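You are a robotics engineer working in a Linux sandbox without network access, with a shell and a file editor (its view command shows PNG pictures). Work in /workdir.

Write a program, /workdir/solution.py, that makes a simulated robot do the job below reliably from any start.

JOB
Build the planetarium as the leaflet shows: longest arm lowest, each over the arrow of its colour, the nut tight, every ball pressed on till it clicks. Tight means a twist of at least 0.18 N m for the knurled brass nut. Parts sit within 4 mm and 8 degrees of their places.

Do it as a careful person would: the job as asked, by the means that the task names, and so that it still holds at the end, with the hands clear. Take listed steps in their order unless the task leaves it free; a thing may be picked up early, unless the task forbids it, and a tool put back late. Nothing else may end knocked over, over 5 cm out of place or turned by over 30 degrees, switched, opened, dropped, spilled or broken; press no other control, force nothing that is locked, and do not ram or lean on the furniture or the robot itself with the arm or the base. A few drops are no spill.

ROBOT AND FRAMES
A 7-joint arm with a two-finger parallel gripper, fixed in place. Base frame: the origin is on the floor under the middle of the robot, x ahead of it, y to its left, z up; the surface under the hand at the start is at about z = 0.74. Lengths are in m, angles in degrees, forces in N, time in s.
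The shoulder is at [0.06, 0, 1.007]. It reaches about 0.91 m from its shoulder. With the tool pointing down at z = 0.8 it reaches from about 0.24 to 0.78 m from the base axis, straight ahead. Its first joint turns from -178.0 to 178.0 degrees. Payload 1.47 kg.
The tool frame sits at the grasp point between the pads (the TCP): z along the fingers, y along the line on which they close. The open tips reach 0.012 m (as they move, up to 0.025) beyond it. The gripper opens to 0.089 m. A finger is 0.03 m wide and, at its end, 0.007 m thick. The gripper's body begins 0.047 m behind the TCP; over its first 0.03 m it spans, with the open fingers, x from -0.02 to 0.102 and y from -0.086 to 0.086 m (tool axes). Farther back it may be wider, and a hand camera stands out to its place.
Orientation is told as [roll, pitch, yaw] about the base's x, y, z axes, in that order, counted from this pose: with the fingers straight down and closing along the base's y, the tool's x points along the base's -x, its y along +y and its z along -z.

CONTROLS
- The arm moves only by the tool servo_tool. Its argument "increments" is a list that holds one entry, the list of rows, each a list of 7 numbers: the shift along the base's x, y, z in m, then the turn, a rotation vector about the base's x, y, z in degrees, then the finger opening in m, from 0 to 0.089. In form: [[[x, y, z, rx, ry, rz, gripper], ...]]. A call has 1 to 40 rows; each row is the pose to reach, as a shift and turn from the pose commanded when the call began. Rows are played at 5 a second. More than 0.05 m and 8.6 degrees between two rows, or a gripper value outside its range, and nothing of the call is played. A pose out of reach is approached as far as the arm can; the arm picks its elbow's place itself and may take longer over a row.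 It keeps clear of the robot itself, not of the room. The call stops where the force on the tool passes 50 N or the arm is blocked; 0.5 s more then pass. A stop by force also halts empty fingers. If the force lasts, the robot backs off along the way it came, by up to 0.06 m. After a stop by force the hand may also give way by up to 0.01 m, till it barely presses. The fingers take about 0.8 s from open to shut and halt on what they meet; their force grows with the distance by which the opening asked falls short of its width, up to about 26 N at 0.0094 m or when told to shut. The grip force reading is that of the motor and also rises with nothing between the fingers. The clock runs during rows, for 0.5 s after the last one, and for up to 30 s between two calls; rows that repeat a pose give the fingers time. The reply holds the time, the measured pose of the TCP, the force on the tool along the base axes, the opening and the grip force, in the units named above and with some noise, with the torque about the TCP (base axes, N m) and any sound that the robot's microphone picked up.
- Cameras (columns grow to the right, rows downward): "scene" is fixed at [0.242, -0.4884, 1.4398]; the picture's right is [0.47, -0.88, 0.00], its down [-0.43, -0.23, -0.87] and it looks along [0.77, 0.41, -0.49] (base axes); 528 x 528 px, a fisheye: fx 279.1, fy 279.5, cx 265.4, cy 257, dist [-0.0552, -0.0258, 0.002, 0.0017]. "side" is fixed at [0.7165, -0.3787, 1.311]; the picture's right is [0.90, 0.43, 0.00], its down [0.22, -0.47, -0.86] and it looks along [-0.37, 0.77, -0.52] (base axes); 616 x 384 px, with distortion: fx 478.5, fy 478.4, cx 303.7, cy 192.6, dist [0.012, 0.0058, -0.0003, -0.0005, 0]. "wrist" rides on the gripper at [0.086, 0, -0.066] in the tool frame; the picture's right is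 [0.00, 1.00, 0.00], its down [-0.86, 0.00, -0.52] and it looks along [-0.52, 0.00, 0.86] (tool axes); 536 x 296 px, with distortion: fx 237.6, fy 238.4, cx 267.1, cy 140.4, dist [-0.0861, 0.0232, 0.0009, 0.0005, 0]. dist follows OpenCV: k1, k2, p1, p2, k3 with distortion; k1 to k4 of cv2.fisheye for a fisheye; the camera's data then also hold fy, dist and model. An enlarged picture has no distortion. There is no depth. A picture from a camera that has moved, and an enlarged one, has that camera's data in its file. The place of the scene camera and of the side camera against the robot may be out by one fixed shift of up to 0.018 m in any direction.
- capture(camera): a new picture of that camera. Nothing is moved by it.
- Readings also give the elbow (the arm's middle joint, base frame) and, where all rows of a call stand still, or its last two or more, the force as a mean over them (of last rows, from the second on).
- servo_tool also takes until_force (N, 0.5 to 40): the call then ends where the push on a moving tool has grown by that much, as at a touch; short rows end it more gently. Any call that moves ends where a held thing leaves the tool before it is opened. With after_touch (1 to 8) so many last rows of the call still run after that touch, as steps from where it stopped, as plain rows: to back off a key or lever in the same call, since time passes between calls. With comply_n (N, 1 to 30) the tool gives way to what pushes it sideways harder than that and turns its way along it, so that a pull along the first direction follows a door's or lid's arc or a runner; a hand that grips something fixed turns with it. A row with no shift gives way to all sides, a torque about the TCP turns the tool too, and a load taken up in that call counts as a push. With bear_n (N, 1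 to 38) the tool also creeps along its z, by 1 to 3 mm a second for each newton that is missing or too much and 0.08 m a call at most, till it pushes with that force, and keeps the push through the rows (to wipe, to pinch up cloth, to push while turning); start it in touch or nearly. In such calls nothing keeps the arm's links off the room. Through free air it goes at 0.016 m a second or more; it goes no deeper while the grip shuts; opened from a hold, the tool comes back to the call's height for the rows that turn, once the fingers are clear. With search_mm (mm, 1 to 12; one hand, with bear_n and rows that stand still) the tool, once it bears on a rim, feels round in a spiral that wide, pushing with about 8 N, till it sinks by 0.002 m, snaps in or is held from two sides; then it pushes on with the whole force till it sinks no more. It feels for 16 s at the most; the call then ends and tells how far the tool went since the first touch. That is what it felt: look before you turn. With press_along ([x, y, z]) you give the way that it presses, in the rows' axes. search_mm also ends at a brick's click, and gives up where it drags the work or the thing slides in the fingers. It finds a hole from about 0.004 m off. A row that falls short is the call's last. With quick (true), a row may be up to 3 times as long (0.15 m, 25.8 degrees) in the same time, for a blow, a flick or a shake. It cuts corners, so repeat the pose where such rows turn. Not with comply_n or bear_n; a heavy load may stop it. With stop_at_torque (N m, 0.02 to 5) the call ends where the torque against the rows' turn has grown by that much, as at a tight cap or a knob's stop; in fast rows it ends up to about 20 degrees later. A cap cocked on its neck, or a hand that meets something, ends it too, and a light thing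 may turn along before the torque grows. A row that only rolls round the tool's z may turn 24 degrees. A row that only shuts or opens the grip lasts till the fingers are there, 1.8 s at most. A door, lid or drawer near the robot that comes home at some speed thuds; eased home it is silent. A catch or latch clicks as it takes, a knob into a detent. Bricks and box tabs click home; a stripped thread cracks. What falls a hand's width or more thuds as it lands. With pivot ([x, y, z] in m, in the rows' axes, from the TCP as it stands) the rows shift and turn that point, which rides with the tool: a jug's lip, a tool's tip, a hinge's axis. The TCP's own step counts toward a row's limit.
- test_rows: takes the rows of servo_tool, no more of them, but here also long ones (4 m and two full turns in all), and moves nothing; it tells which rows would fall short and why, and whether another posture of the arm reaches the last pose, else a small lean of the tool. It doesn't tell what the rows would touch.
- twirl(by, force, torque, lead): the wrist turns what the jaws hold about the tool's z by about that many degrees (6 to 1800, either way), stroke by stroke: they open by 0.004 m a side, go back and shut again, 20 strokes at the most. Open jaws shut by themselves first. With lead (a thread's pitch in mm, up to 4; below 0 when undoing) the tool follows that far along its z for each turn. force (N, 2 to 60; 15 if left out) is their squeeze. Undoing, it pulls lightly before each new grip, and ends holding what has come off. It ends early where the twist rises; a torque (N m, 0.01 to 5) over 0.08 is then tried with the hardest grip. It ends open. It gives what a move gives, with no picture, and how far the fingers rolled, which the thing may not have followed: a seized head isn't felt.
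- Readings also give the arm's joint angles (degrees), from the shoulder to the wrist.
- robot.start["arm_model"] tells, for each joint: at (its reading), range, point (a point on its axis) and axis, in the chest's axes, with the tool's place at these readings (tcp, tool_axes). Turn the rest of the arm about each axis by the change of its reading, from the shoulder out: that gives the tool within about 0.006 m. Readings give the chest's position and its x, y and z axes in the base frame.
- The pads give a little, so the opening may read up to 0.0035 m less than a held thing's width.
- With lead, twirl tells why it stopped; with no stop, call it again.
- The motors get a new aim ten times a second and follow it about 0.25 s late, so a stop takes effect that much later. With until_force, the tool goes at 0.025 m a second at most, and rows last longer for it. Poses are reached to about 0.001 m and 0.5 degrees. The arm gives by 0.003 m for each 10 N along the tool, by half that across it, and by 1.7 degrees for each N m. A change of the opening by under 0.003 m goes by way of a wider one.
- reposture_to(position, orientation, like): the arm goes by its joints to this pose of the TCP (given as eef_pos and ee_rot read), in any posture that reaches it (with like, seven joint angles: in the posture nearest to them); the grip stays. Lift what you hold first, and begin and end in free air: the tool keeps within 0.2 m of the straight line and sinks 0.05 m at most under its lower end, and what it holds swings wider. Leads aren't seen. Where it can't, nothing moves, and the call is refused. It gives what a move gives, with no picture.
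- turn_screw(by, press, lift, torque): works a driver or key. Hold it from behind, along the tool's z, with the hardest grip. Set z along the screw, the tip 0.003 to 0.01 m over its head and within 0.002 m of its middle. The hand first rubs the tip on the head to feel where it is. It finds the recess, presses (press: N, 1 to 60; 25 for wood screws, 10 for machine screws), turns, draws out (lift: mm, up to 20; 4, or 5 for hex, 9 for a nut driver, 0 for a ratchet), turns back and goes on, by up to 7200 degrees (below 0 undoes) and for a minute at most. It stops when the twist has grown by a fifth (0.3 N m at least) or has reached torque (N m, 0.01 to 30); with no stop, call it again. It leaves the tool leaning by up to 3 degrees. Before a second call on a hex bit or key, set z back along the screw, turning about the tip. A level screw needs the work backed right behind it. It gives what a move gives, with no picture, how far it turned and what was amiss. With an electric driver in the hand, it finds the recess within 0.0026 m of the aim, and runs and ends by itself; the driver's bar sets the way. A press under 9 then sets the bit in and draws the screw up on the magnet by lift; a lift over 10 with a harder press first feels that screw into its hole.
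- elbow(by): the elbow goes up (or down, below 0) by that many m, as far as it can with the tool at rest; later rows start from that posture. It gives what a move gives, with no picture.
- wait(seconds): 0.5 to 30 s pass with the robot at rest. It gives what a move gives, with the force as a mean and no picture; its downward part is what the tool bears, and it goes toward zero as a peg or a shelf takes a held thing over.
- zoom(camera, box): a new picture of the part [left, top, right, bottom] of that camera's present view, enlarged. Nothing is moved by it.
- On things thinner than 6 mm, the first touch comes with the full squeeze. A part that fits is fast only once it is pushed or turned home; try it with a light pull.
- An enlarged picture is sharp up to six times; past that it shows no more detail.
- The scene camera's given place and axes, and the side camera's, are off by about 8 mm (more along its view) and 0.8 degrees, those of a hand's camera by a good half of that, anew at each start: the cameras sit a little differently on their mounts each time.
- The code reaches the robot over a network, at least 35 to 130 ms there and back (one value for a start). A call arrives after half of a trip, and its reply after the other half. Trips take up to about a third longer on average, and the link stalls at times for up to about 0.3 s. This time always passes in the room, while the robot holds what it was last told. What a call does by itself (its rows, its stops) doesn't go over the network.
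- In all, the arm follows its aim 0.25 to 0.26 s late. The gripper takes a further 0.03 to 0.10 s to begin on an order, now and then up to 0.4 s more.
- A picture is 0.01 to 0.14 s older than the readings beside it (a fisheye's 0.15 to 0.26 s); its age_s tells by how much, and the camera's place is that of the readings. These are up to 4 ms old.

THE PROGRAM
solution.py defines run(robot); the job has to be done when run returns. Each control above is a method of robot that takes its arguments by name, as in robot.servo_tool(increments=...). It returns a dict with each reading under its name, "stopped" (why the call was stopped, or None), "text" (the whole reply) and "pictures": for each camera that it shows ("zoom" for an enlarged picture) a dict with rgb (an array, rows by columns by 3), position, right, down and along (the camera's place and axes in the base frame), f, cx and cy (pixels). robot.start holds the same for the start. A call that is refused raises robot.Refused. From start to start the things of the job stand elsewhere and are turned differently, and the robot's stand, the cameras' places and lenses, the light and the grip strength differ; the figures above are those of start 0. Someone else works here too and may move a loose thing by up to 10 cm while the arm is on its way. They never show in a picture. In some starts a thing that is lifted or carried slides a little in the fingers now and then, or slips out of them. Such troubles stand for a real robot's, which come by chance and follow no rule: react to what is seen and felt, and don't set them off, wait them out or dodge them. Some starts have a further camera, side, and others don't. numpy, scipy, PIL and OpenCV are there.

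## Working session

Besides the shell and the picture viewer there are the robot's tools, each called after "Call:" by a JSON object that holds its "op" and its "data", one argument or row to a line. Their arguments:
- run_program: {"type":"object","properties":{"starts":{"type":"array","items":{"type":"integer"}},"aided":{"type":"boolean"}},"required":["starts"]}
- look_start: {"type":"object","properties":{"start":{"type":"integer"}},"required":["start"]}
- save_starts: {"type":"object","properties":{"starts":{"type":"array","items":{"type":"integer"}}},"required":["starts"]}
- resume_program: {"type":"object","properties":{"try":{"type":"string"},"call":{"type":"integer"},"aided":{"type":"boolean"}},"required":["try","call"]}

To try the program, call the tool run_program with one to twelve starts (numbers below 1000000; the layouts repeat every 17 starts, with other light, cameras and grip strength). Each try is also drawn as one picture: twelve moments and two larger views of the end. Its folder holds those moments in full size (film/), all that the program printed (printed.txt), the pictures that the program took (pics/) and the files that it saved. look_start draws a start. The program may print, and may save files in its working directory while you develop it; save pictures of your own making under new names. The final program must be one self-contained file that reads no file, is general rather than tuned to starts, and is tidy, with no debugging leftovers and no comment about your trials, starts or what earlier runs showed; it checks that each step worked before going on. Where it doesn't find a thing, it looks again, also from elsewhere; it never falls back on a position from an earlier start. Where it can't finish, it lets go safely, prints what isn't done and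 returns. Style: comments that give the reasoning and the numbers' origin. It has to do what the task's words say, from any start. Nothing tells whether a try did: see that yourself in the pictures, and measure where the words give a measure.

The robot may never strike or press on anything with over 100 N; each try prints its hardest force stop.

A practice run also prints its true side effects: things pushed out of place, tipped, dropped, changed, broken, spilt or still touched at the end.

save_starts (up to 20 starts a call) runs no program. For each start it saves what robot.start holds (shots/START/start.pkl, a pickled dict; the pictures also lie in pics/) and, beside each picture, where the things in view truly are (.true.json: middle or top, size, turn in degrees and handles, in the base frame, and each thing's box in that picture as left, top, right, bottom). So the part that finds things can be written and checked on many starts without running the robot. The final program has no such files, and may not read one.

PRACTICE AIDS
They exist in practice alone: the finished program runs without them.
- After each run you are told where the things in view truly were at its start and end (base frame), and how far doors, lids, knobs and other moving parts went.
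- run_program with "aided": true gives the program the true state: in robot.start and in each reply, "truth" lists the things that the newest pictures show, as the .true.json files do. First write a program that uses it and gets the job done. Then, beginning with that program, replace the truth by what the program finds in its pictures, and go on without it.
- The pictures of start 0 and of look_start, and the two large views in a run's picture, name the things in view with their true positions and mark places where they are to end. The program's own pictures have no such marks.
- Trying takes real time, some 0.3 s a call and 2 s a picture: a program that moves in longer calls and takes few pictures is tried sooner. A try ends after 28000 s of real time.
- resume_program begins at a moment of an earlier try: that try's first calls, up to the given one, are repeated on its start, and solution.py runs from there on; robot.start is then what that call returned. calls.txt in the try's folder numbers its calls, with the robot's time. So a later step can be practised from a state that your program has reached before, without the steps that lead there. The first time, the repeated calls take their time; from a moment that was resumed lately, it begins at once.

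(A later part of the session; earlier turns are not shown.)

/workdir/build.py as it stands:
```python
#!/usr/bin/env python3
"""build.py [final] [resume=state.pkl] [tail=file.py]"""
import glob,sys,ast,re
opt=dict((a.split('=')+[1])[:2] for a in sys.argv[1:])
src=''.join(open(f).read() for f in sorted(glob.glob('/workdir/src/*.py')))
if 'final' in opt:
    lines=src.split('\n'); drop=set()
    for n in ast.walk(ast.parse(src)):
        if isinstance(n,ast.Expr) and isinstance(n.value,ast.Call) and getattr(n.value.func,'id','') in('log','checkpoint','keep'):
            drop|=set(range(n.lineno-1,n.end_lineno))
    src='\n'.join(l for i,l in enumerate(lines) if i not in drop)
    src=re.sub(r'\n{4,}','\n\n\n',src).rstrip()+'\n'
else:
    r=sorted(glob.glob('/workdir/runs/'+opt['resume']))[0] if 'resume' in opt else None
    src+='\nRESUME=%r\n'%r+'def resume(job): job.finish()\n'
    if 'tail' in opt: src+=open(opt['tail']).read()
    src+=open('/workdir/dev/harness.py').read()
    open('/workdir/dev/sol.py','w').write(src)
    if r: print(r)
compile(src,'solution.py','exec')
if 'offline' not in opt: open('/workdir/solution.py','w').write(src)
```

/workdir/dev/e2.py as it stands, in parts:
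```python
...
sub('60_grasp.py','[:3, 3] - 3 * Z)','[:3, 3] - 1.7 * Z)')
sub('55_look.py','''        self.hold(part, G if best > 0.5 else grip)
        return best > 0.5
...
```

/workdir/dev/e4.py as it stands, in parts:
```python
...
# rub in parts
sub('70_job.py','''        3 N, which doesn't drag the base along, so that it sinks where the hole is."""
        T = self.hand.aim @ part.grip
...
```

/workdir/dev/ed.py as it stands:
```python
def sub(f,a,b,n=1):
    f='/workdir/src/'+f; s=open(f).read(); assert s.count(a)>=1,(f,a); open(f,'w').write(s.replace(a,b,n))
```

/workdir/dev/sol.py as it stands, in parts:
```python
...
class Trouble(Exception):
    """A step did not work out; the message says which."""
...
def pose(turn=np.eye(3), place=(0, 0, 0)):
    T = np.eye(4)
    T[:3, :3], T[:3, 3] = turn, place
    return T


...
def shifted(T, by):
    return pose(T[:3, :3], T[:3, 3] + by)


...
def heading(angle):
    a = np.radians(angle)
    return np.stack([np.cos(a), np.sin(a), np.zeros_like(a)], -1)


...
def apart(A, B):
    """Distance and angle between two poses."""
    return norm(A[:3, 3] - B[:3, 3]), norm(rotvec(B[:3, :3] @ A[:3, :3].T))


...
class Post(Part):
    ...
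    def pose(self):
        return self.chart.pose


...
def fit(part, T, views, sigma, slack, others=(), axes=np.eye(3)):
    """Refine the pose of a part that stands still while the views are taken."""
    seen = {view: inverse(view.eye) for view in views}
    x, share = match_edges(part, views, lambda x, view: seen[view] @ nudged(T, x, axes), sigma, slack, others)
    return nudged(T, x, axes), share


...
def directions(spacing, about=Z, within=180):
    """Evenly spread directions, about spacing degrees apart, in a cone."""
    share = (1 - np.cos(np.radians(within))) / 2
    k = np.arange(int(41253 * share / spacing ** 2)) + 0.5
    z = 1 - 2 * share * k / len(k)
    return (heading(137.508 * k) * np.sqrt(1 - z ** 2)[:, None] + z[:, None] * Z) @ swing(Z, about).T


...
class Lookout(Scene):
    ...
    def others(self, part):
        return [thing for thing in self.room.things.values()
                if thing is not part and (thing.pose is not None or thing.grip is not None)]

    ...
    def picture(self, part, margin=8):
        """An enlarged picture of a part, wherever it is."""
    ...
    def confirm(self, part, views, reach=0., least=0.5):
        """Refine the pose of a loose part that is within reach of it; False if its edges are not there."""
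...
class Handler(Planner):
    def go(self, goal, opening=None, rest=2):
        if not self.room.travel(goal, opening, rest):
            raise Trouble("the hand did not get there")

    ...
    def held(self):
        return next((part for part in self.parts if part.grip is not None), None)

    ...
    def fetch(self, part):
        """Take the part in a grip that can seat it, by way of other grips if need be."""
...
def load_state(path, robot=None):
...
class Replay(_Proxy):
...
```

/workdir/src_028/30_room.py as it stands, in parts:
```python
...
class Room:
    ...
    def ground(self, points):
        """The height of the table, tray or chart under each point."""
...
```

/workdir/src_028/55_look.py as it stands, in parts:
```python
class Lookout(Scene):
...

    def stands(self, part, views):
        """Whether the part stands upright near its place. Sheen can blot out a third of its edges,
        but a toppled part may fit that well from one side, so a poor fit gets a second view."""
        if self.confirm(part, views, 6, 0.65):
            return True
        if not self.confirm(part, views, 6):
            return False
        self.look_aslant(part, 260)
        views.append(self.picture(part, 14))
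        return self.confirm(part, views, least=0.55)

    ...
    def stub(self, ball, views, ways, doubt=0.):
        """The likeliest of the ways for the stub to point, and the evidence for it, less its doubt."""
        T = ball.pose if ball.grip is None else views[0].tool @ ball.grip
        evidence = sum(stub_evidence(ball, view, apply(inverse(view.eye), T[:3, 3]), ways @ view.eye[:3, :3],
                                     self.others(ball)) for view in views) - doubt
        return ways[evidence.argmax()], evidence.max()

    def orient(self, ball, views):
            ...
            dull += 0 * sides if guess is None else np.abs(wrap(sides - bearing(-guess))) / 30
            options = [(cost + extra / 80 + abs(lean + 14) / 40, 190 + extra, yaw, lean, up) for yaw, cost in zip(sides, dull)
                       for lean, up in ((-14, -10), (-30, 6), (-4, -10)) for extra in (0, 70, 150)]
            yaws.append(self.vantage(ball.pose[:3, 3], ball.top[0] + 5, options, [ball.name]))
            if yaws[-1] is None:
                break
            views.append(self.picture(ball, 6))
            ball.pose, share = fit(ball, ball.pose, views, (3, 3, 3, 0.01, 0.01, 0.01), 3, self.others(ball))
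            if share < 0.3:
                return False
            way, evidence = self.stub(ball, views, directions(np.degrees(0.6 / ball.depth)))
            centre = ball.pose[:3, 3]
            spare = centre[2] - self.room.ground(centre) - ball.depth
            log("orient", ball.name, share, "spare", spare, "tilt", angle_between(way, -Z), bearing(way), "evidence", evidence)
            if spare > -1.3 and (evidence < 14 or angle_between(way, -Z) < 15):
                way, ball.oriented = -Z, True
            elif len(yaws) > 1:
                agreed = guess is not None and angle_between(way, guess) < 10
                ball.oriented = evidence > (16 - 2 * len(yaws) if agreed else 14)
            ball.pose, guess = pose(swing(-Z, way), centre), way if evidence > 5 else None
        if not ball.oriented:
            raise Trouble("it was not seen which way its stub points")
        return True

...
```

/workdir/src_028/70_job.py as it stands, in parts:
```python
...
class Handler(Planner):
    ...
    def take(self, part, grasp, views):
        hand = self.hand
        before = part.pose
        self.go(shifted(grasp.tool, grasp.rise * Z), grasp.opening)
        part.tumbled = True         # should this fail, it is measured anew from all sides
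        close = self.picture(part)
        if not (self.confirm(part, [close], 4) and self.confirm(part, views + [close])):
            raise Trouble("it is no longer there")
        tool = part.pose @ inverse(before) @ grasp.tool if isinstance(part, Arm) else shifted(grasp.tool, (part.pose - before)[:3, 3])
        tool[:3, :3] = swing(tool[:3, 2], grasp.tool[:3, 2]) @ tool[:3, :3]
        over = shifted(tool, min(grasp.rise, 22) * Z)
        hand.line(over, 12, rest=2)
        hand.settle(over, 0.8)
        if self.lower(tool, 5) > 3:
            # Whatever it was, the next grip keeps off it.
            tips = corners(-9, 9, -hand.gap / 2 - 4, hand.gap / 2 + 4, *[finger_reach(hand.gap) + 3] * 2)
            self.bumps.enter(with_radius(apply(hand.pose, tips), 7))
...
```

```bash
cd /workdir/dev; cat harness.py; grep -n "yellow planet" ../runs/028_start147/out.txt | head -30; ls ../runs/028_start147 | head -80 | tr '\n' ' '; sed -n 1,60p ../src/40_camera.py
```

```text
# ====================== dev harness (never in the final build)
import pickle as _pk, time as _time, os as _os, traceback as _tb, sys as _sys, io as _io
np.set_printoptions(precision=2, suppress=True, linewidth=200)
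_DEV = dict(n=0, out=None, clock=0, t0=_time.time())
def log(*a):
    f = _DEV['out'] or _sys.stdout
    print('[%d %.0fs]' % (_DEV['n'], _DEV['clock']), *[round(float(x), 2) if isinstance(x, (float, np.floating)) else x for x in a], file=f, flush=True)
class _P(_pk.Pickler):
    def persistent_id(self, o):
        if isinstance(o, _Proxy): return ('robot',)
        if isinstance(o, type) and globals().get(o.__name__) is o and o.__module__ == _P.__module__: return ('cls', o.__name__)
    def reducer_override(self, o):
        if isinstance(o, Part) or (type(o).__module__ == _P.__module__ and not isinstance(o, type) and not callable(o)):
            return (_mk_new(), (type(o),), o.__dict__)
        return NotImplemented
def _mk_new():
    import copyreg
    return copyreg._reconstructor if False else object.__new__
def load_state(path, robot=None):
    class U(_pk.Unpickler):
        def persistent_load(self, p): return robot if p[0] == 'robot' else globals()[p[1]]
    job = U(open(path, 'rb')).load()
    if not hasattr(job, 'bumps'):
        job.cloths, job.bumps = Heap(1), Heap(0)
        for k in [k for k in job.room.things if k.startswith('cloth ')]: job.cloths.enter(job.room.things.pop(k).beads)
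        job.room.things.update(cloths=job.cloths, bumps=job.bumps)
    job.room.chart = job.chart; job.chart.placed = None, None
    for b in getattr(job, 'parts', []):
        if isinstance(b, (Ball, Arm)): b.__dict__.update(type(b)(b.colour).__dict__); b.placed = None, None
    return job
class Cloth(Part): pass
def checkpoint(job, name):
    if _DEV.get('replay'): return
    with open('state_%04d_%s.pkl' % (_DEV['n'], name.replace(' ', '_')), 'wb') as f: _P(f).dump(job)
def keep(job, views):
    if _DEV.get('replay'): return
    job.views = views; checkpoint(job, 'views'); del job.views
class _Proxy:
    def __init__(s, robot):
        s._r = robot; s.start = robot.start; s.Refused = robot.Refused; s._f = open('log.pkl', 'wb'); s._w('start', {}, robot.start)
    def _w(s, name, k, d):
        if isinstance(d, dict) and 'pictures' in d:
            d = dict(d, pictures={c: dict(p, rgb=cv2.imencode('.png', p['rgb'], [cv2.IMWRITE_PNG_COMPRESSION, 1])[1]) for c, p in d['pictures'].items()})
        _pk.dump((_DEV['n'], name, k, d), s._f); s._f.flush()
    def __getattr__(s, name):
        if name.startswith('_'): raise AttributeError(name)
        def call(**k):
            try: d = getattr(s._r, name)(**k)
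            except s.Refused as e:
                log('REFUSED', name, e); s._w(name, k, str(e)); raise
            _DEV['n'] += 1; _DEV['clock'] = d.get('clock', _DEV['clock']); s._w(name, k, d)
            if 'eef_pos' in d:
                extra = [l for l in d['text'].split('\n') if l.split(':')[0] not in ('clock','eef_pos','ee_rot','force','mean force','ft_torque','finger_gap','grip_force','joint angles','elbow','chest position','chest axes',"joints allow a turn about the tool's z of")]
                if extra: log('  <%s>' % name, ' '.join(extra)[:330])
            return d
        return call
def read_log(path):
    f = open(path, 'rb')
    while True:
        try: n, name, k, d = _pk.load(f)
        except EOFError: return
        if isinstance(d, dict):
            for p in d.get('pictures', {}).values(): p['rgb'] = cv2.imdecode(p['rgb'], 1)
        yield n, name, k, d
class Replay(_Proxy):
    class Refused(Exception): pass
    class End(BaseException): pass
    def __init__(s, folder, after=0):
        s._it = read_log(folder + '/log.pkl'); n, _, _, s.start = next(s._it); _DEV['replay'] = True
        while n < after: n = next(s._it)[0]
        _DEV['n'] = n; s._peek = None
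    def __getattr__(s, name):
        if name.startswith('_'): raise AttributeError(name)
        def call(**k):
            while True:
                item = s._peek or next(s._it, None); s._peek = None
                if item is None: raise s.End()
                n, nm, _, d = item
                if nm == name: break
                if name == 'test_rows': s._peek = item; return dict(text='', stopped=None)
                if name != 'zoom' and nm == 'zoom': log('replay: no', name, 'here'); s._peek = item; return s._last
                log('replay: skipping', nm, 'for', name)
                if isinstance(d, dict) and 'eef_pos' in d: s._last = d
            _DEV['n'] = n
            if isinstance(d, str): raise s.Refused(d)
            if 'eef_pos' in d: s._last = d; _DEV['clock'] = d['clock']
            return d
        return call
_plain_run = run
def run(robot):
    _DEV['out'] = open('out.txt', 'w')
    if RESUME: _DEV['n'] = int(_os.path.basename(RESUME).split('_')[1])
    p = _Proxy(robot)
    try:
        if RESUME: resume(load_state(RESUME, p))
        else: _plain_run(p)
    except Exception:
        log(_tb.format_exc()); print(_tb.format_exc()[-700:])
    log('end; real', _time.time() - _DEV['t0'])
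51:[77 67s]    cand yellow planet [ 265.48 -200.5   757.61] 0.88 0.77 1
52:[77 67s]    cand yellow planet [366.23 -13.06 757.5 ] 0.41 0.5 1
70:[77 67s] found yellow planet [ 265.48 -200.5   757.61] 0.0 0.8
108:[81 76s] fenced yellow planet 154.74 False
523:[585 971s] confirm yellow planet 0.92 [ 265.58 -201.25  758.12] [ 0.1  -0.74  0.5 ] [-0.  0. -0.]
524:[588 974s] orient yellow planet 0.87 spare -0.04 tilt 0.71 69.17 evidence 101.12
525:[588 974s] plan yellow planet True 0.34 0.34 37.0 51.0 42 [-1.06  0.   11.28] lean -20.0
526:[592 982s] confirm yellow planet 0.75 [ 262.31 -197.65  756.65] [-3.43  3.54 -2.6 ] [-0.03 -0.03  0.  ]
527:[592 982s] confirm yellow planet 0.34 [ 263.19 -198.65  757.32] [ 0.88 -1.    0.67] [-0.01 -0.01  0.  ]
528:[592 982s] TROUBLE yellow planet it is no longer there
531:[598 988s] confirm yellow planet 0.97 [ 265.76 -200.61  756.62] [ 3.45 -2.96 -0.04] [-0.   -0.01  0.  ]
532:[601 992s] orient yellow planet 0.8 spare -0.4 tilt 0.71 69.17 evidence 86.3
533:[601 992s] plan yellow planet True 0.45 0.45 37.0 51.0 42 [-1.06  0.   11.65] lean -20.0
534:[604 999s] confirm yellow planet 0.72 [ 262.7  -197.44  756.7 ] [-3.27  3.49 -2.21] [-0.03 -0.04  0.  ]
535:[604 999s] confirm yellow planet 0.34 [ 263.37 -198.34  757.2 ] [ 0.67 -0.9   0.5 ] [ 0.01 -0.04 -0.  ]
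536:[604 999s] TROUBLE yellow planet it is no longer there
538:[609 1004s] confirm yellow planet 0.98 [ 265.89 -200.77  756.8 ] [ 3.19 -3.33  0.1 ] [-0.   -0.01 -0.  ]
539:[612 1008s] orient yellow planet 0.81 spare -0.45 tilt 0.71 69.17 evidence 86.03
540:[612 1008s] plan yellow planet True 0.47 0.47 37.0 51.0 42 [-1.06  0.   11.71] lean -20.0
541:[615 1015s] confirm yellow planet 0.74 [ 262.61 -197.77  756.57] [-3.47  3.26 -2.28] [-0.04 -0.03  0.  ]
542:[615 1015s] confirm yellow planet 0.34 [ 263.34 -198.63  757.16] [ 0.73 -0.86  0.58] [-0.   -0.04 -0.  ]
543:[615 1015s] TROUBLE yellow planet it is no longer there
545:[620 1020s] confirm yellow planet 0.98 [ 265.89 -200.42  756.69] [ 3.28 -2.65  0.12] [-0.   -0.01 -0.  ]
546:[623 1024s] orient yellow planet 0.8 spare -0.57 tilt 0.71 69.17 evidence 82.21
547:[623 1024s] plan yellow planet True 0.51 0.51 37.0 51.0 42 [-1.06  0.   11.84] lean -20.0
548:[626 1031s] confirm yellow planet 0.76 [ 262.34 -197.67  756.65] [-3.79  3.04 -2.08] [-0.04 -0.03  0.  ]
549:[626 1031s] confirm yellow planet 0.37 [ 263.4  -198.92  757.47] [ 1.06 -1.25  0.82] [ 0.01 -0.02 -0.  ]
550:[626 1031s] TROUBLE yellow planet it is no longer there
552:[631 1036s] confirm yellow planet 0.99 [ 265.85 -200.5   756.7 ] [ 3.51 -2.82  0.05] [-0. -0. -0.]
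553:[634 1040s] orient yellow planet 0.79 spare -0.39 tilt 0.71 69.17 evidence 83.23
calls.txt film film.png log.pkl out.txt pics printed.txt solution.py state_0077_views.pkl state_0081_cleared.pkl state_0081_survey.pkl state_0092_held_blue_arm.pkl state_0102_blue_arm.pkl state_0115_held_teal_arm.pkl state_0129_teal_arm.pkl state_0140_held_yellow_arm.pkl state_0152_yellow_arm.pkl state_0163_held_orange_arm.pkl state_0174_orange_arm.pkl state_0190_held_red_arm.pkl state_0200_red_arm.pkl state_0212_held_green_arm.pkl state_0228_green_arm.pkl state_0239_held_white_arm.pkl state_0249_white_arm.pkl state_0262_held_brown_arm.pkl state_0278_brown_arm.pkl state_0290_held_nut.pkl state_0310_nut.pkl state_0360_held_sun.pkl state_0371_sun.pkl state_0391_held_red_planet.pkl state_0403_red_planet.pkl state_0419_held_green_planet.pkl state_0431_green_planet.pkl state_0446_held_white_planet.pkl state_0458_white_planet.pkl state_0473_held_brown_planet.pkl state_0487_brown_planet.pkl state_0504_held_moon.pkl state_0521_moon.pkl state_0539_held_blue_planet.pkl state_0552_blue_planet.pkl state_0567_held_teal_planet.pkl state_0580_teal_planet.pkl state_0593_trouble_yellow_planet.pkl state_0605_trouble_yellow_planet.pkl state_0616_trouble_yellow_planet.pkl state_0627_trouble_yellow_planet.pkl state_0638_trouble_yellow_planet.pkl state_0649_trouble_yellow_planet.pkl state_0660_trouble_yellow_planet.pkl state_0671_trouble_yellow_planet.pkl state_0682_trouble_yellow_planet.pkl state_0693_trouble_yellow_planet.pkl state_0704_trouble_yellow_planet.pkl state_0715_trouble_yellow_planet.pkl state_0726_trouble_yellow_planet.pkl state_0737_trouble_yellow_planet.pkl state_0748_trouble_yellow_planet.pkl 
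# ------------------------------------------------------------------ the hand camera

class View:
    """An undistorted picture, with the hand's state when it was taken."""

    def __init__(self, camera, picture):
        self.source = camera
        self.rgb = np.ascontiguousarray(picture["rgb"])
        self.height, self.width = self.rgb.shape[:2]
        self.f, self.centre = picture["f"], np.array([picture["cx"], picture["cy"]])
        axes = rot(rotvec(np.array([picture[k] for k in ("right", "down", "along")]).T))
        self.told = pose(axes, 1000 * np.array(picture["position"])) @ inverse(MOUNT)
        self.gap = camera.hand.gap

    @property
    def tool(self):
        bias = self.source.bias
        return pose(rot(-bias[3:]) @ self.told[:3, :3], self.told[:3, 3] - bias[:3])

    @property
    def eye(self):
        return self.tool @ self.source.mount

    def project(self, points):
        """Pixels of points given in the camera's frame."""
        return self.centre + self.f * points[..., :2] / np.maximum(points[..., 2:], 5)

    def pixels(self, points):
        return self.project(apply(inverse(self.eye), points))

    def inside(self, pixels, margin=0):
        return ((pixels >= margin) & (pixels <= (self.width - 1 - margin, self.height - 1 - margin))).all(-1)

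    def on_plane(self, pixels, height):
        eye = self.eye
        rays = np.concatenate([(pixels - self.centre) / self.f, np.ones_like(pixels[..., :1])], -1) @ eye[:3, :3].T
        return eye[:3, 3] + rays * ((height - eye[2, 3]) / np.minimum(rays[..., 2], -0.05))[..., None]

    def depths(self, things=(), grow=1.5):
        """For each pixel, how near the fingers or any of the things come in front of the camera."""
        seen = inverse(self.eye)
        bodies = [apply(inverse(self.source.mount), corners(*box)) for box in hand_boxes(self.gap)[:6]]
        for thing in things:
            C = seen @ thing.pose if thing.grip is None else inverse(self.source.mount) @ thing.grip
            bodies += [apply(C, solid) for solid in thing.cover(inverse(C)[:3, 3])]
        depth = np.full((self.height, self.width), 1e4, np.float32)
        for body in sorted(bodies, key=lambda b: -b[:, 2].min()):
            near, pixels = body[:, 2].min(), self.project(body)
            if body[:, 2].max() > 10 and (pixels.max(0) > 0).all() and (pixels.min(0) < (self.width, self.height)).all():
                hull = cv2.convexHull(pixels.round().astype(np.int32))
                cv2.fillConvexPoly(depth, hull, float(near))
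                width = 2 * grow * self.f / max(body[:, 2].mean(), 60)
                cv2.polylines(depth, [hull], True, float(near), max(1, int(width)))
        return depth

    def outline(self, part, C):
        """Points on the edges that the part shows when its pose in the camera's frame is C,
        and the outward normal of each in the picture."""
        union = np.zeros((self.height, self.width), np.uint8)
```

```bash
cd /workdir/dev; nproc; cat > t23.py <<'EOF'
"""take: joint first, then close alone"""
from sol import *
import sol,glob,sys,os
from multiprocessing import Pool
class Done(BaseException): pass
def one(a):
    run,f=a
    sol.log=lambda *a:None
    n=int(os.path.basename(f).split('_')[1])
    r=Replay(run,n); job=load_state(f,r)
    if job.held(): return ''
    part=next((p for p in job.parts if not p.seated),None)
    if part is None: return ''
    out=[]
    def take(part,grasp,views):
        job.go(shifted(grasp.tool, grasp.rise * Z), grasp.opening)
        close=job.picture(part); T0=part.pose
        res=[]
        def conf(*a,**k):
            L=[]; sol.log=lambda *x:L.append(x); ok=job.confirm(*a,**k); sol.log=lambda *a:None; return L[0][2]
        a=conf(part,[close],4); b=conf(part,views+[close]); Told=part.pose; part.pose=T0
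        c=conf(part,views+[close],4); Tn=part.pose
        T,d=fit(part,Tn,[close],(0.7,0.7,0.7,0.2,0.2,0.5),2,job.others(part))
        bad=[fit(part,shifted(Tn,s*heading(h)),[close],(0.7,0.7,0.7,0.2,0.2,0.5),2,job.others(part))[1] for s in(4,8) for h in(0.,90.,200.)]
        out.append('%s %-14s old %.2f %.2f new %.2f close %.2f (%.1f mm) diff %.1f | shifted4 %.2f 8 %.2f'%(run[-3:],part.name,a,b,c,d,apart(T,Tn)[0],apart(Told,Tn)[0],max(bad[:3]),max(bad[3:])))
        raise Done()
    job.take=take
    try: job.fetch(part)
    except Done: pass
    except BaseException as e: return '%s %s err %r'%(run[-3:],part.name,e)
    return out[0]
if __name__=='__main__':
    A=[]
    for s in sys.argv[1:]:
        run=glob.glob('/workdir/runs/028_start'+s)[0]
        A+=[(run,f) for f in sorted(glob.glob(run+'/state_*')) if not any(w in f for w in('held','trouble','views','survey'))]
    for r in Pool(2).imap(one,A): print(r,flush=True)
EOF
cp sol.py /tmp/sol_keep.py; time python3 t23.py 147 142 152
```

```text
2
147 blue arm       old 0.98 0.96 new 0.97 close 0.98 (0.2 mm) diff 0.1 | shifted4 0.65 8 0.16
147 teal arm       old 1.00 0.95 new 0.96 close 1.00 (0.2 mm) diff 0.0 | shifted4 0.57 8 0.56
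147 yellow arm     old 0.95 0.96 new 0.97 close 0.95 (0.2 mm) diff 0.1 | shifted4 0.70 8 0.57
147 orange arm     old 0.96 0.97 new 0.97 close 0.96 (0.1 mm) diff 0.1 | shifted4 0.72 8 0.74
147 red arm        old 0.96 0.95 new 0.95 close 0.95 (0.9 mm) diff 0.2 | shifted4 0.53 8 0.52
147 green arm      old 0.83 0.79 new 0.78 close 0.84 (0.6 mm) diff 0.1 | shifted4 0.32 8 0.13
147 white arm      old 0.93 0.92 new 0.92 close 0.93 (0.3 mm) diff 0.1 | shifted4 0.54 8 0.47
147 brown arm      old 0.87 0.87 new 0.87 close 0.87 (1.0 mm) diff 0.0 | shifted4 0.51 8 0.34
147 nut            old 1.00 0.88 new 0.88 close 1.00 (0.8 mm) diff 0.4 | shifted4 1.00 8 0.23
147 sun            old 1.00 0.85 new 0.85 close 0.99 (0.8 mm) diff 0.0 | shifted4 0.39 8 0.19
147 red planet     old 1.00 0.84 new 0.84 close 1.00 (1.0 mm) diff 0.0 | shifted4 0.34 8 0.19
147 green planet   old 0.98 0.94 new 0.94 close 0.98 (0.9 mm) diff 0.0 | shifted4 0.22 8 0.18
147 white planet   old 1.00 0.89 new 0.89 close 1.00 (0.2 mm) diff 0.0 | shifted4 0.38 8 0.20
147 brown planet   old 0.95 0.92 new 0.92 close 0.95 (0.6 mm) diff 0.0 | shifted4 0.76 8 0.25
147 moon           old 0.99 0.93 new 0.93 close 0.99 (0.3 mm) diff 0.0 | shifted4 0.99 8 0.18
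147 blue planet    old 0.98 0.98 new 0.97 close 0.98 (0.7 mm) diff 0.0 | shifted4 0.67 8 0.12
147 teal planet    old 0.99 0.97 new 0.97 close 0.99 (0.3 mm) diff 0.0 | shifted4 0.18 8 0.16
147 yellow planet  old 0.75 0.34 new 0.87 close 0.81 (0.3 mm) diff 5.7 | shifted4 0.34 8 0.18
142 blue arm       old 0.98 0.89 new 0.90 close 0.98 (0.2 mm) diff 0.1 | shifted4 0.70 8 0.32
142 teal arm       old 1.00 0.99 new 0.99 close 1.00 (0.2 mm) diff 0.0 | shifted4 0.09 8 0.26
142 yellow arm     old 0.95 0.86 new 0.85 close 0.95 (0.1 mm) diff 0.0 | shifted4 0.63 8 0.25
142 orange arm     old 0.99 0.96 new 0.96 close 1.00 (0.3 mm) diff 0.1 | shifted4 0.71 8 0.13
142 red arm        old 0.96 0.94 new 0.94 close 0.96 (0.2 mm) diff 0.0 | shifted4 0.63 8 0.27
142 green arm      old 0.82 0.87 new 0.87 close 0.83 (0.2 mm) diff 0.0 | shifted4 0.44 8 0.24
142 white arm      old 0.95 0.97 new 0.96 close 0.96 (0.3 mm) diff 0.1 | shifted4 0.29 8 0.20
142 brown arm      old 0.78 0.79 new 0.79 close 0.78 (0.5 mm) diff 0.2 | shifted4 0.31 8 0.27
142 nut            old 0.00 0.39 new 0.39 close 0.00 (0.0 mm) diff 0.0 | shifted4 0.00 8 0.05
142 sun            old 0.98 0.84 new 0.84 close 0.98 (0.6 mm) diff 0.0 | shifted4 0.97 8 0.15
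142 red planet     old 0.99 0.84 new 0.84 close 1.00 (1.1 mm) diff 0.0 | shifted4 0.27 8 0.13
142 green planet   old 0.96 0.81 new 0.81 close 0.97 (0.5 mm) diff 0.0 | shifted4 0.94 8 0.14
142 white planet   old 0.90 0.96 new 0.96 close 0.90 (0.2 mm) diff 0.0 | shifted4 0.89 8 0.04
142 brown planet   old 0.99 0.94 new 0.94 close 0.95 (0.5 mm) diff 0.0 | shifted4 0.39 8 0.13
142 moon           old 0.83 0.83 new 0.83 close 0.84 (0.2 mm) diff 0.0 | shifted4 0.78 8 0.18
142 blue planet    old 0.96 0.75 new 0.75 close 0.97 (0.6 mm) diff 0.0 | shifted4 0.27 8 0.16
142 teal planet    old 0.99 0.97 new 0.97 close 0.99 (0.3 mm) diff 0.0 | shifted4 0.30 8 0.15
142 yellow planet  old 0.90 0.89 new 0.89 close 0.85 (0.7 mm) diff 0.0 | shifted4 0.67 8 0.35
142 orange planet  old 0.88 0.87 new 0.87 close 0.85 (0.7 mm) diff 0.0 | shifted4 0.79 8 0.14
142 ring           old 1.00 0.98 new 0.98 close 1.00 (0.1 mm) diff 0.0 | shifted4 1.00 8 0.26

152 blue arm       old 0.99 0.85 new 0.85 close 0.99 (0.5 mm) diff 0.1 | shifted4 0.73 8 0.68
152 teal arm       old 1.00 0.90 new 0.90 close 1.00 (0.2 mm) diff 0.1 | shifted4 0.76 8 0.78
152 yellow arm     old 0.97 0.89 new 0.90 close 0.97 (0.3 mm) diff 0.2 | shifted4 0.94 8 0.38
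152 orange arm     old 0.98 0.98 new 0.98 close 0.98 (0.3 mm) diff 0.1 | shifted4 0.77 8 0.75
152 red arm        old 0.98 0.91 new 0.91 close 0.99 (0.2 mm) diff 0.0 | shifted4 0.70 8 0.69
152 green arm      old 0.06 0.49 new 0.49 close 0.01 (0.0 mm) diff 0.0 | shifted4 0.06 8 0.08
152 white arm      old 0.87 0.91 new 0.92 close 0.87 (0.2 mm) diff 0.2 | shifted4 0.51 8 0.30
152 brown arm      old 0.98 0.84 new 0.84 close 1.00 (1.0 mm) diff 0.0 | shifted4 0.46 8 0.33
152 nut            old 0.99 0.98 new 0.96 close 0.99 (0.4 mm) diff 0.2 | shifted4 0.99 8 0.35
152 sun            old 1.00 0.99 new 0.99 close 1.00 (0.0 mm) diff 0.0 | shifted4 1.00 8 0.25
152 red planet     old 1.00 0.99 new 0.98 close 1.00 (0.2 mm) diff 0.0 | shifted4 1.00 8 0.22
152 green planet   old 0.95 0.94 new 0.93 close 0.94 (0.4 mm) diff 0.0 | shifted4 0.33 8 0.26
152 white planet   old 0.92 0.96 new 0.96 close 0.92 (0.1 mm) diff 0.0 | shifted4 0.36 8 0.23
152 brown planet   old 0.88 0.93 new 0.93 close 0.88 (0.1 mm) diff 0.0 | shifted4 0.82 8 0.12
152 moon           old 0.00 0.18 new 0.18 close 0.00 (0.0 mm) diff 0.0 | shifted4 0.00 8 0.00
152 blue planet    old 0.99 0.97 new 0.97 close 0.98 (0.8 mm) diff 0.0 | shifted4 0.99 8 0.16
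152 teal planet    old 0.97 0.98 new 0.98 close 0.98 (0.8 mm) diff 0.0 | shifted4 0.97 8 0.19
152 yellow planet  old 0.93 0.88 new 0.88 close 0.93 (0.4 mm) diff 0.0 | shifted4 0.38 8 0.27
152 orange planet  old 0.98 0.97 new 0.97 close 0.98 (0.1 mm) diff 0.0 | shifted4 0.95 8 0.13
152 ring           old 1.00 1.00 new 1.00 close 1.00 (0.1 mm) diff 0.0 | shifted4 1.00 8 0.27

real	1m23.218s
user	2m43.621s
sys	0m1.188s
```

```bash
cd /workdir/dev; cat > e1.py <<'EOF'
from ed import sub
sub('70_job.py','''        close = self.picture(part)
        if not (self.confirm(part, [close], 4) and self.confirm(part, views + [close])):
            raise Trouble("it is no longer there")
''','''        if not self.still_there(part, views):
            raise Trouble("it is no longer there")
''')
sub('55_look.py','''    def stands(self, part, views):
''','''    def still_there(self, part, views):
        """Refine a part's pose with one more picture. The earlier views would outvote
        that one if the part has been moved since, so it must also agree by itself."""
        latest = self.picture(part)
        return (self.confirm(part, views + [latest], 4)
                and fit(part, part.pose, [latest], (0.7, 0.7, 0.7, 0.2, 0.2, 0.5), 2, self.others(part))[1] > 0.5)

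    def stands(self, part, views):
''')
sub('55_look.py','''            if share < 0.3:
                return False
            way, evidence = self.stub(ball, views, directions(np.degrees(0.6 / ball.depth)))
            centre = ball.pose[:3, 3]
            spare = centre[2] - self.room.ground(centre) - ball.depth
''','''            centre = ball.pose[:3, 3]
            spare = centre[2] - self.room.ground(centre) - ball.depth
            if share < (0.6 if spare > 12 else 0.3):        # one that seems to float takes more proof
                return False
            way, evidence = self.stub(ball, views, directions(np.degrees(0.6 / ball.depth)))
''')
EOF
python3 e1.py; grep -n "orient moon" ../runs/028_start152/out.txt | head; cat t14.py t15.py; cat ../src/30_room.py | sed -n 1,120p
```

```text
515:[573 915s] orient moon 0.37 spare 25.17 tilt 96.06 104.55 evidence -3.55
655:[676 1010s] orient moon 0.97 spare 0.07 tilt 16.1 -78.05 evidence 7.0
from sol import *
import sys
job=load_state('/workdir/runs/028_start151/state_0416_trouble_red_arm.pkl')
p=job.arms['red']; print(p.pose, tilt_of(p.pose), apply(p.pose,p.pins['red']))
G=job.grasps(p); print(len(G))
ok=job.hand.chain.solve([g.tool for g in G])[1]
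for g,o in zip(G,ok):
    c,op=job.rate([g.tool],g.width,6,0,[p.name])
    print(g.width, (inverse(p.pose)@g.tool)[:3,3], 'z',g.tool[:3,2],'y',g.tool[:3,1], o, c, job.room.clearance(g.tool,g.width,[p.name],tips=12))
"""coverage of grips for dropped parts"""
from sol import *
import sol,sys,glob,collections,pickle
from multiprocessing import Pool
sol.log=lambda *a:None
def one(f):
    job=load_state(f); rng=np.random.default_rng(int(f.split('start')[1].split('/')[0])); out=[]
    for p in job.parts:
        if p.pose is None: 
            p.pose=job.seat(p); p.seated=True; continue
        T0=p.pose; mid=p.spheres()[:,:3].mean(0)
        far=norm((mid-job.hand.chain.shoulder)[:2])
        A=p.attitudes() if not isinstance(p,Ball) else [rot(a*X) for a in (60,80,100)]
        for k in range((8 if far>640 else 2) if isinstance(p,Arm) else (3 if far>640 else 1)):
            R=rot(rng.uniform(0,360)*Z)@A[rng.integers(len(A))]
            m=mid+np.r_[rng.normal(0,30,2),0]
            T=pose(R,m-R@p.beads[:,:3].mean(0)); S=moved(T,p.beads)
            g=job.room.ground(S[:,:3]+circle(5,n=4)[:,None])
            if g.min()!=g.max(): continue
            T[2,3]=g.max()+p.height(R); p.pose=T; p.oriented=True; S=p.spheres(); O=job.room.spheres([p.name])
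            if (norm(S[:,None,:3]-O[:,:3])-O[:,3]-S[:,3:]).min()<-1: continue
            ok=job.any_grip(p,job.picks(p)) is not None; why='ok'
            if not ok:
                saved={o:o.pose for o in job.loose() if o is not p}
                for o in saved: o.pose=None
                why='neighbours' if job.any_grip(p,job.picks(p)) is not None else 'STUCK'
                for o,t in saved.items(): o.pose=t
            out.append((f,p.name,T,why,norm((m-job.hand.chain.shoulder)[:2])))
        p.pose=job.seat(p); p.seated=True
    return out
if __name__=='__main__':
    F={}
    for f in sorted(glob.glob('/workdir/runs/02[68]_*/state_*_cleared.pkl')): F[int(f.split('start')[1].split('/')[0])%17]=f
    R=sum(Pool(2).map(one,list(F.values()),1),[])
    pickle.dump(R,open('/tmp/t15.pkl','wb'))
    print(len(F),collections.Counter((r[1].split()[-1],r[3]) for r in R))
    for f,n,T,why,far in R:
        if why=='STUCK': print(f.split('/')[3],n,T[:3,3].round(),'tilt %.0f far %.0f'%(tilt_of(T),far),'beam vs radial %.0f'%wrap(bearing(T[:3,0])-bearing(T[:3,3])), 'axis vs radial %.0f'%wrap(bearing(T[:3,2])-bearing(T[:3,3])))
# ------------------------------------------------------------------ clearance and paths

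class Room:
    """What is known to stand on the table, as spheres, and how far the hand keeps from it."""

    def __init__(self, hand, chart):
        self.hand, self.chart = hand, chart
        self.table = 740.       # as stated; measured once the star chart is found
        self.fog = 150.         # until the table is mapped, anything might stand this high
        self.trays = []
        self.things = {}        # name: anything with a spheres() method
        self.load = None        # spheres of the held part, in the tool frame
        foot = hand.chain.shoulder * (1, 1, 0)
        self.column = beads(foot + 700 * Z, foot + 1020 * Z, 75, 40)

    def spheres(self, skip=()):
        return np.vstack([self.column] + [t.spheres() for name, t in self.things.items()
                                          if name not in skip and t.pose is not None])

    def ground(self, points):
        """The height of the table, tray or chart under each point."""
        points = np.asarray(points, float)
        height = np.full(points.shape[:-1], self.table)
        for tray in self.trays:
            inward = (tray.half - np.abs(apply(inverse(tray.pose), points)[..., :2])).min(-1)
            height = height + np.where(inward > 7, TRAY_FLOOR, TRAY_RIM) * (inward > -1.5)
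        if self.chart.pose is not None:
            height = height + CHART * (norm(points[..., :2] - self.chart.pose[:2, 3]) < 91)
        return height

    def clearance(self, poses, gap, skip=(), load=None, tips=0., horizon=30.):
        """For each tool pose, the least distance of hand and load to anything (up to
        horizon). The fingertips may come nearer to the floor by tips."""
        poses = np.asarray(poses).reshape(-1, 4, 4)
        boxes = hand_boxes(gap)
        middle, half = (boxes[:, ::2] + boxes[:, 1::2]) / 2, (boxes[:, 1::2] - boxes[:, ::2]) / 2
        points = (middle[:, None] + half[:, None] * corners(-1, 1, -1, 1, -1, 1)).reshape(-1, 3) @ poses[:, :3, :3].transpose(0, 2, 1)
        points += poses[:, None, :3, 3]
        height = points[..., 2] - self.ground(points) - self.fog
        height[:, :16] += tips
        least = np.minimum(height.min(1), horizon)
        spheres = self.spheres(skip)
        for i, T in enumerate(poses):
            local = (spheres[:, :3] - T[:3, 3]) @ T[:3, :3]
            near = (np.abs(local - (23, 0, -132)) - spheres[:, 3:] < np.add((81, 87, 158), horizon)).all(1)
            if near.any():
                beyond = np.abs(local[near, None] - middle) - half
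                distance = norm(np.maximum(beyond, 0)) + np.minimum(beyond.max(-1), 0)
                least[i] = min(least[i], (distance.min(1) - spheres[near, 3]).min())
            if load is not None:
                low, high = load[:, :3].min(0), load[:, :3].max(0)
                reach = spheres[:, 3:] + load[:, 3].max() + horizon
                near = ((local > low - reach) & (local < high + reach)).all(1)
                if near.any():
                    distance = norm(local[near, None] - load[:, :3]) - load[:, 3] - spheres[near, 3:]
                    least[i] = min(least[i], distance.min())
                world = apply(T, load[:, :3])
                least[i] = min(least[i], (world[:, 2] - load[:, 3] - self.ground(world) - self.fog).min())
        return least

    def arm_clearance(self, joints):
        """The same for the forearm and wrist links, which are about 100 mm thick."""
        points = self.hand.chain.forward(np.atleast_2d(joints))[1]
        share = np.linspace(0.3, 1, 5)[:, None]
        links = points[:, 3, None] * (1 - share) + points[:, 5, None] * share
        spheres = self.spheres()[len(self.column):]
        spheres = spheres[spheres[:, 2] + spheres[:, 3] > self.table + 60]
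        least = links[..., 2].min(1) - self.table
        if len(spheres):
            least = np.minimum(least, (norm(links[:, :, None] - spheres[:, :3]) - spheres[:, 3]).min((1, 2)))
        return least - 70

    def raised(self, T, joints, height):
        """Reachable poses over a pose, with their postures. Where the reach demands it,
        they are drawn in or point more outward."""
        if T[2, 3] >= height - 5:
            return [(T, joints)]
        inward = unit((self.hand.chain.shoulder - T[:3, 3]) * (1, 1, 0))
        tries = [pose(rot(lean * np.cross(Z, inward)) @ T[:3, :3], T[:3, 3] + (height - T[2, 3]) * Z + d * inward) for d, lean in (
            (0, 0), (15, 0), (0, 8), (30, 0), (0, 16), (50, 0), (25, 16), (75, 0), (110, 0), (-30, 0), (-60, 0))]
        return [(A, q) for A, q, ok in zip(tries, *self.hand.chain.solve(tries, joints)) if ok][:3]

    def passes(self, legs, gap, load, ends):
        """Whether straight legs keep 20 mm from everything. Less will do straight over an end
        that is itself closer; ends are given as (pose, clearance)."""
        for A, B in legs:
            path = np.array(straight(A, B))
            need = np.full(len(path), 20.)
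            for end, room in ends:
                way = path[:, :3, 3] - end[:3, 3]
                need = np.minimum(need, min(room, 6) - 2 + 0.02 * norm(way) + 0.3 * norm(way[:, :2]))
            if (self.clearance(path, gap, load=load, horizon=20) < need).any():
                return False
        return True

    def way_out(self, T, gap, load):
        """The corners of a way from a pose to one with open air over it: a short rise and
        a level move, if it is under a beam of the model. None if there is no such way."""
        room = self.clearance(T, gap, load=load)[0]
        if self.passes([(T, shifted(T, 220 * Z))], gap, load, [(T, room)]):
            return []
        for far in (20, 45, 75, 110, 160):
            found = []
            for up in (0, 10, 25):
                A = shifted(T, up * Z)
                for B in (shifted(A, far * heading(yaw)) for yaw in range(0, 360, 24)):
                    if self.clearance(straight(B, shifted(B, 220 * Z))[::2], gap, load=load, horizon=8).min() > min(room + up, 7):
                        rooms = self.clearance(straight(T, A) + straight(A, B, 5), gap, load=load, horizon=15)
                        if rooms.min() > min(room - 0.5, 3):
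                            found.append((rooms.mean(), A, B))
            for _, A, B in sorted(found, key=lambda entry: -entry[0])[:4]:
                if (self.hand.chain.solve([B, shifted(B, 40 * Z)])[1].all()
                        and self.passes([(B, shifted(B, 220 * Z))], gap, load, [(B, self.clearance(B, gap, load=load)[0])])):
                    return [A, B]
        return None

    def route(self, goal, joints, gap, by_joints):
        """The lowest clear way to the goal, as the pose to rise to, the pose to sink from and
        the posture there. A crossing by the joints is less exact than rows and keeps 35 mm."""
        hand, load = self.hand, self.load
```

```bash
cd /workdir; python3 build.py offline; cd dev; python3 t14.py; sed -n 1,110p ../src/20_robot.py
```

```text
[[  0.74   0.07  -0.67 635.61]
 [ -0.67  -0.07  -0.74 517.4 ]
 [ -0.1    1.    -0.   753.27]
 [  0.     0.     0.     1.  ]] 90.18331765982428 [663.96 421.36 744.73]
34
12 [-1.45 14.85  6.  ] z [ 0.  0. -1.] y [-0.67 -0.74 -0.  ] False [inf] [13.58]
12 [ 4.12 17.48  6.  ] z [ 0.19 -0.17 -0.97] y [-0.67 -0.74 -0.  ] False [inf] [13.39]
12 [-7.42 16.35  6.  ] z [-0.19  0.18 -0.97] y [-0.67 -0.74 -0.  ] False [inf] [13.39]
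12 [-1.69 18.15  6.  ] z [ 0.4  -0.36 -0.84] y [-0.67 -0.74 -0.  ] False [inf] [13.22]
12 [-1.86 18.14  6.  ] z [-0.4   0.37 -0.84] y [-0.67 -0.74 -0.  ] False [inf] [13.22]
12 [-3.78 17.71  6.  ] z [ 0.48 -0.43 -0.77] y [-0.67 -0.74 -0.  ] False [inf] [13.22]
12 [-1.88 19.37  6.  ] z [-0.47  0.43 -0.77] y [-0.67 -0.74 -0.  ] False [inf] [1.98]
12 [-6.07 16.9   6.  ] z [ 0.55 -0.5  -0.67] y [-0.67 -0.74 -0.  ] False [inf] [13.25]
12 [-1.45 14.85  6.  ] z [ 0.  0. -1.] y [0.67 0.74 0.  ] False [inf] [13.58]
12 [-7.42 16.35  6.  ] z [-0.19  0.18 -0.97] y [0.67 0.74 0.  ] False [inf] [13.39]
12 [ 4.12 17.48  6.  ] z [ 0.19 -0.17 -0.97] y [0.67 0.74 0.  ] False [inf] [13.39]
12 [-1.86 18.14  6.  ] z [-0.4   0.37 -0.84] y [0.67 0.74 0.  ] False [inf] [13.22]
12 [-1.69 18.15  6.  ] z [ 0.4  -0.36 -0.84] y [0.67 0.74 0.  ] False [inf] [13.22]
12 [ 0.28 18.11  6.  ] z [-0.47  0.43 -0.77] y [0.67 0.74 0.  ] False [inf] [13.22]
12 [-1.91 19.37  6.  ] z [ 0.48 -0.43 -0.77] y [0.67 0.74 0.  ] False [inf] [1.98]
12 [ 2.68 17.76  6.  ] z [-0.55  0.5  -0.67] y [0.67 0.74 0.  ] False [inf] [13.25]
6 [45.26 17.76  4.  ] z [ 0.  0. -1.] y [-0.67 -0.74 -0.  ] False [inf] [12.2]
6 [52.18 21.76  4.  ] z [ 0.19 -0.17 -0.97] y [-0.67 -0.74 -0.  ] False [inf] [13.22]
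6 [37.7  20.34  4.  ] z [-0.19  0.18 -0.97] y [-0.67 -0.74 -0.  ] False [inf] [13.22]
6 [45.04 22.5   4.  ] z [ 0.4  -0.36 -0.84] y [-0.67 -0.74 -0.  ] False [inf] [13.22]
6 [44.56 22.45  4.  ] z [-0.4   0.37 -0.84] y [-0.67 -0.74 -0.  ] False [inf] [13.22]
6 [42.39 22.02  4.  ] z [ 0.48 -0.43 -0.77] y [-0.67 -0.74 -0.  ] False [inf] [13.22]
6 [39.64 20.96  4.  ] z [ 0.55 -0.5  -0.67] y [-0.67 -0.74 -0.  ] False [inf] [13.02]
6 [45.26 17.76  4.  ] z [ 0.  0. -1.] y [0.67 0.74 0.  ] False [inf] [12.2]
6 [37.7  20.34  4.  ] z [-0.19  0.18 -0.97] y [0.67 0.74 0.  ] False [inf] [13.22]
6 [52.18 21.76  4.  ] z [ 0.19 -0.17 -0.97] y [0.67 0.74 0.  ] False [inf] [13.22]
6 [44.56 22.45  4.  ] z [-0.4   0.37 -0.84] y [0.67 0.74 0.  ] False [inf] [13.22]
6 [45.04 22.5   4.  ] z [ 0.4  -0.36 -0.84] y [0.67 0.74 0.  ] False [inf] [13.22]
6 [47.26 22.49  4.  ] z [-0.47  0.43 -0.77] y [0.67 0.74 0.  ] False [inf] [13.22]
6 [50.16 21.99  4.  ] z [-0.55  0.5  -0.67] y [0.67 0.74 0.  ] False [inf] [-14.37]
7 [83.89 21.62 28.93] z [ 0. -0. -1.] y [ 0.74 -0.67  0.  ] False [inf] [12.2]
7 [83.56 24.91 30.16] z [-0.17 -0.19 -0.97] y [ 0.74 -0.67  0.  ] False [inf] [13.2]
7 [83.89 21.62 28.93] z [ 0. -0. -1.] y [-0.74  0.67 -0.  ] False [inf] [12.2]
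7 [83.56 24.91 30.16] z [-0.17 -0.19 -0.97] y [-0.74  0.67 -0.  ] False [inf] [13.2]
# ------------------------------------------------------------------ the robot

OPEN = 89.
# The hand camera's nominal place in the tool frame (columns: right, down, along).
MOUNT = pose(rot(-31.09 * Y) @ rot(90 * Z), (86.4, 0, -66.3))


def finger_reach(gap):
    """How far the tips lie beyond the TCP: each finger swings on 55 mm links,
    which gives the stated 12 mm when open and 25 mm at most."""
    return np.sqrt(55 ** 2 - (gap / 2 - 9) ** 2) - 30


def hand_boxes(gap):
    """The hand as boxes (x0, x1, y0, y1, z0, z1) in the tool frame, from the stated
    sizes and from pictures of it. The first four are the fingers."""
    g, tip = gap / 2, finger_reach(gap)
    elbow = 54 + 0.36 * gap
    side = [(-16, 16, g, g + 7, tip - 42, tip), (-10, 10, g + 7, g + 14, tip - 42, tip - 11),
            (-17, 17, min(g, 14), g + 22, -60, tip - 40), (-17, 17, g + 22, g + 36, -70, tip - 52),
            (-10, 10, 40, elbow, -100, tip - 58)]
    boxes = [b for x0, x1, y0, y1, z0, z1 in side
             for b in ((x0, x1, y0, y1, z0, z1), (x0, x1, -y1, -y0, z0, z1))]
    return np.array(boxes + [
        (-22, 31, -53, 53, -77, -47), (-38, 38, -53, 53, -150, -77),     # body
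        (-57, -25, -19, 19, -118, -76),                                  # box on its back
        (68, 104, -16, 16, -86, -48),                                    # camera
        (55, 75, -7, 7, -106, -78), (35, 55, -7, 7, -125, -95),          # its stick
        (-48, 48, -55, 55, -290, -150)], float)                          # wrist


class Chain:
    """The arm's kinematics, from robot.start, for many postures at once."""

    def __init__(self, start):
        model = start["arm_model"]
        chest = pose(np.array(start["chest axes"]).T, 1000 * np.array(start["chest position"]))
        self.points = apply(chest, 1000 * np.array(model["point"]))
        self.axes = unit(np.array(model["axis"]) @ chest[:3, :3].T)
        self.at = np.array(model["at"], float)
        self.tool = chest @ pose(rot(rotvec(np.array(model["tool_axes"]).T)),
                                 1000 * np.array(model["tcp"]))
        self.shoulder = self.points[0]
        # Plans keep 10 degrees off every stop. They also keep the elbow bent and the
        # wrist short of straight, where the joints would have to race.
        self.low, self.high = np.array(model["range"], float).T + [[10], [-10]]
        self.low[3], self.low[5] = 28, 8

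    def forward(self, joints):
        """Tool poses, and each joint's point and axis."""
        n = len(joints)
        R, p = np.tile(np.eye(3), (n, 1, 1)), np.zeros((n, 3))
        points, axes = np.empty((n, 7, 3)), np.empty((n, 7, 3))
        turns = rot(((joints - self.at)[..., None] * self.axes).reshape(-1, 3)).reshape(n, 7, 3, 3)
        for j, (point, axis) in enumerate(zip(self.points, self.axes)):
            points[:, j], axes[:, j] = R @ point + p, R @ axis
            R = R @ turns[:, j]
            p = points[:, j] - R @ point
        T = np.tile(np.eye(4), (n, 1, 1))
        T[:, :3, :3], T[:, :3, 3] = R, p
        return T @ self.tool, points, axes

    def solve(self, goals, near=None):
        """Joint angles for each tool pose, with the elbow as upright as may be,
        and whether the pose is reached."""
        goals = np.asarray(goals).reshape(-1, 4, 4)
        if near is None:
            q = np.tile([0., 10, 0, 100, 0, 70, 0], (len(goals), 1))
            q[:, 0] = bearing(goals[:, :3, 3] - 250 * goals[:, :3, 2] - self.shoulder)
            upright = np.array([swing(T[:3, 2], -Z) @ T[:3, 0] for T in goals])
            q[:, 6] = wrap(q[:, 0] - bearing(upright))
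        else:
            q = np.broadcast_to(near, (len(goals), 7))
        q = np.clip(q, self.low, self.high)
        for step in range(24):
            T, points, axes = self.forward(q)
            # 4 mm count as much as one degree.
            miss = np.hstack([(goals[:, :3, 3] - T[:, :3, 3]) / 4,
                              rotvec(goals[:, :3, :3] @ T[:, :3, :3].transpose(0, 2, 1))])
            J = np.concatenate([np.cross(axes, T[:, None, :3, 3] - points) * np.pi / 720, axes], 2)
            slope = (J @ miss[..., None])[..., 0]
            pull = 3e-3 if step < 17 else 0
            slope[:, 2] -= pull * q[:, 2]
            held = ((q <= self.low) & (slope < 0)) | ((q >= self.high) & (slope > 0))
            damping = 2e-3 + 1e4 * held + pull * (np.arange(7) == 2)
            H = J @ J.transpose(0, 2, 1) + damping[:, :, None] * np.eye(7)
            change = np.linalg.solve(H, slope[..., None])[..., 0]
            change /= np.maximum(1, np.abs(change).max(1, keepdims=True) / 20)
            q = np.clip(q + change, self.low, self.high)
        return q, norm(miss) < 0.15

    @staticmethod
    def strain(joints):
        """0 for an easy posture; grows with a swung elbow, a stretched arm or a flat wrist."""
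        q = np.atleast_2d(joints)
        return (np.abs(q[:, 2]) / 40 + np.maximum(0, 45 - q[:, 3]) / 20
                + np.maximum(0, 25 - q[:, 5]) / 15 + np.maximum(0, np.abs(q[:, 6]) - 140) / 40
                + np.maximum(0, q[:, 3] - 160) / 15)


class Hand:
    """The robot's controls, in absolute poses."""

    def __init__(self, robot):
        self.robot = robot
        self.chain = Chain(robot.start)
        self.heard = ""
        self.note(robot.start)
        self.aim = self.pose.copy()     # what the robot takes to be the commanded pose
        self.opening = OPEN
```

```bash
cd /workdir/dev; time python3 t15.py
```

```text
17 Counter({('arm', 'ok'): 355, ('planet', 'ok'): 141, ('nut', 'ok'): 20, ('sun', 'ok'): 19, ('moon', 'ok'): 17, ('planet', 'STUCK'): 6, ('ring', 'ok'): 4, ('arm', 'STUCK'): 3, ('moon', 'STUCK'): 2, ('sun', 'STUCK'): 1, ('planet', 'neighbours'): 1})
028_start148 moon [ 465. -112.  747.] tilt 80 far 418 beam vs radial 90 axis vs radial -0
028_start149 brown arm [628. 671. 740.] tilt 0 far 882 beam vs radial 86 axis vs radial -47
028_start151 sun [637.  18. 765.] tilt 60 far 573 beam vs radial 155 axis vs radial 65
026_start136 green planet [490. 334. 751.] tilt 80 far 549 beam vs radial -96 axis vs radial 174
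028_start137 brown arm [493. 717. 755.] tilt 92 far 843 beam vs radial 63 axis vs radial 154
026_start139 moon [ 327. -776.  747.] tilt 100 far 820 beam vs radial 154 axis vs radial 64
028_start143 brown arm [203. 842. 755.] tilt 92 far 867 beam vs radial -67 axis vs radial 24
028_start143 red planet [784.  51. 749.] tilt 100 far 723 beam vs radial 132 axis vs radial 42
028_start143 teal planet [898. 128. 753.] tilt 60 far 845 beam vs radial 146 axis vs radial 56
028_start143 teal planet [861.  65. 753.] tilt 60 far 806 beam vs radial -15 axis vs radial -105
028_start143 orange planet [701. 388. 759.] tilt 80 far 759 beam vs radial -79 axis vs radial -169
028_start146 brown planet [544. 410. 748.] tilt 80 far 631 beam vs radial 107 axis vs radial 17
real	2m1.789s
user	3m53.812s
sys	0m0.289s
```

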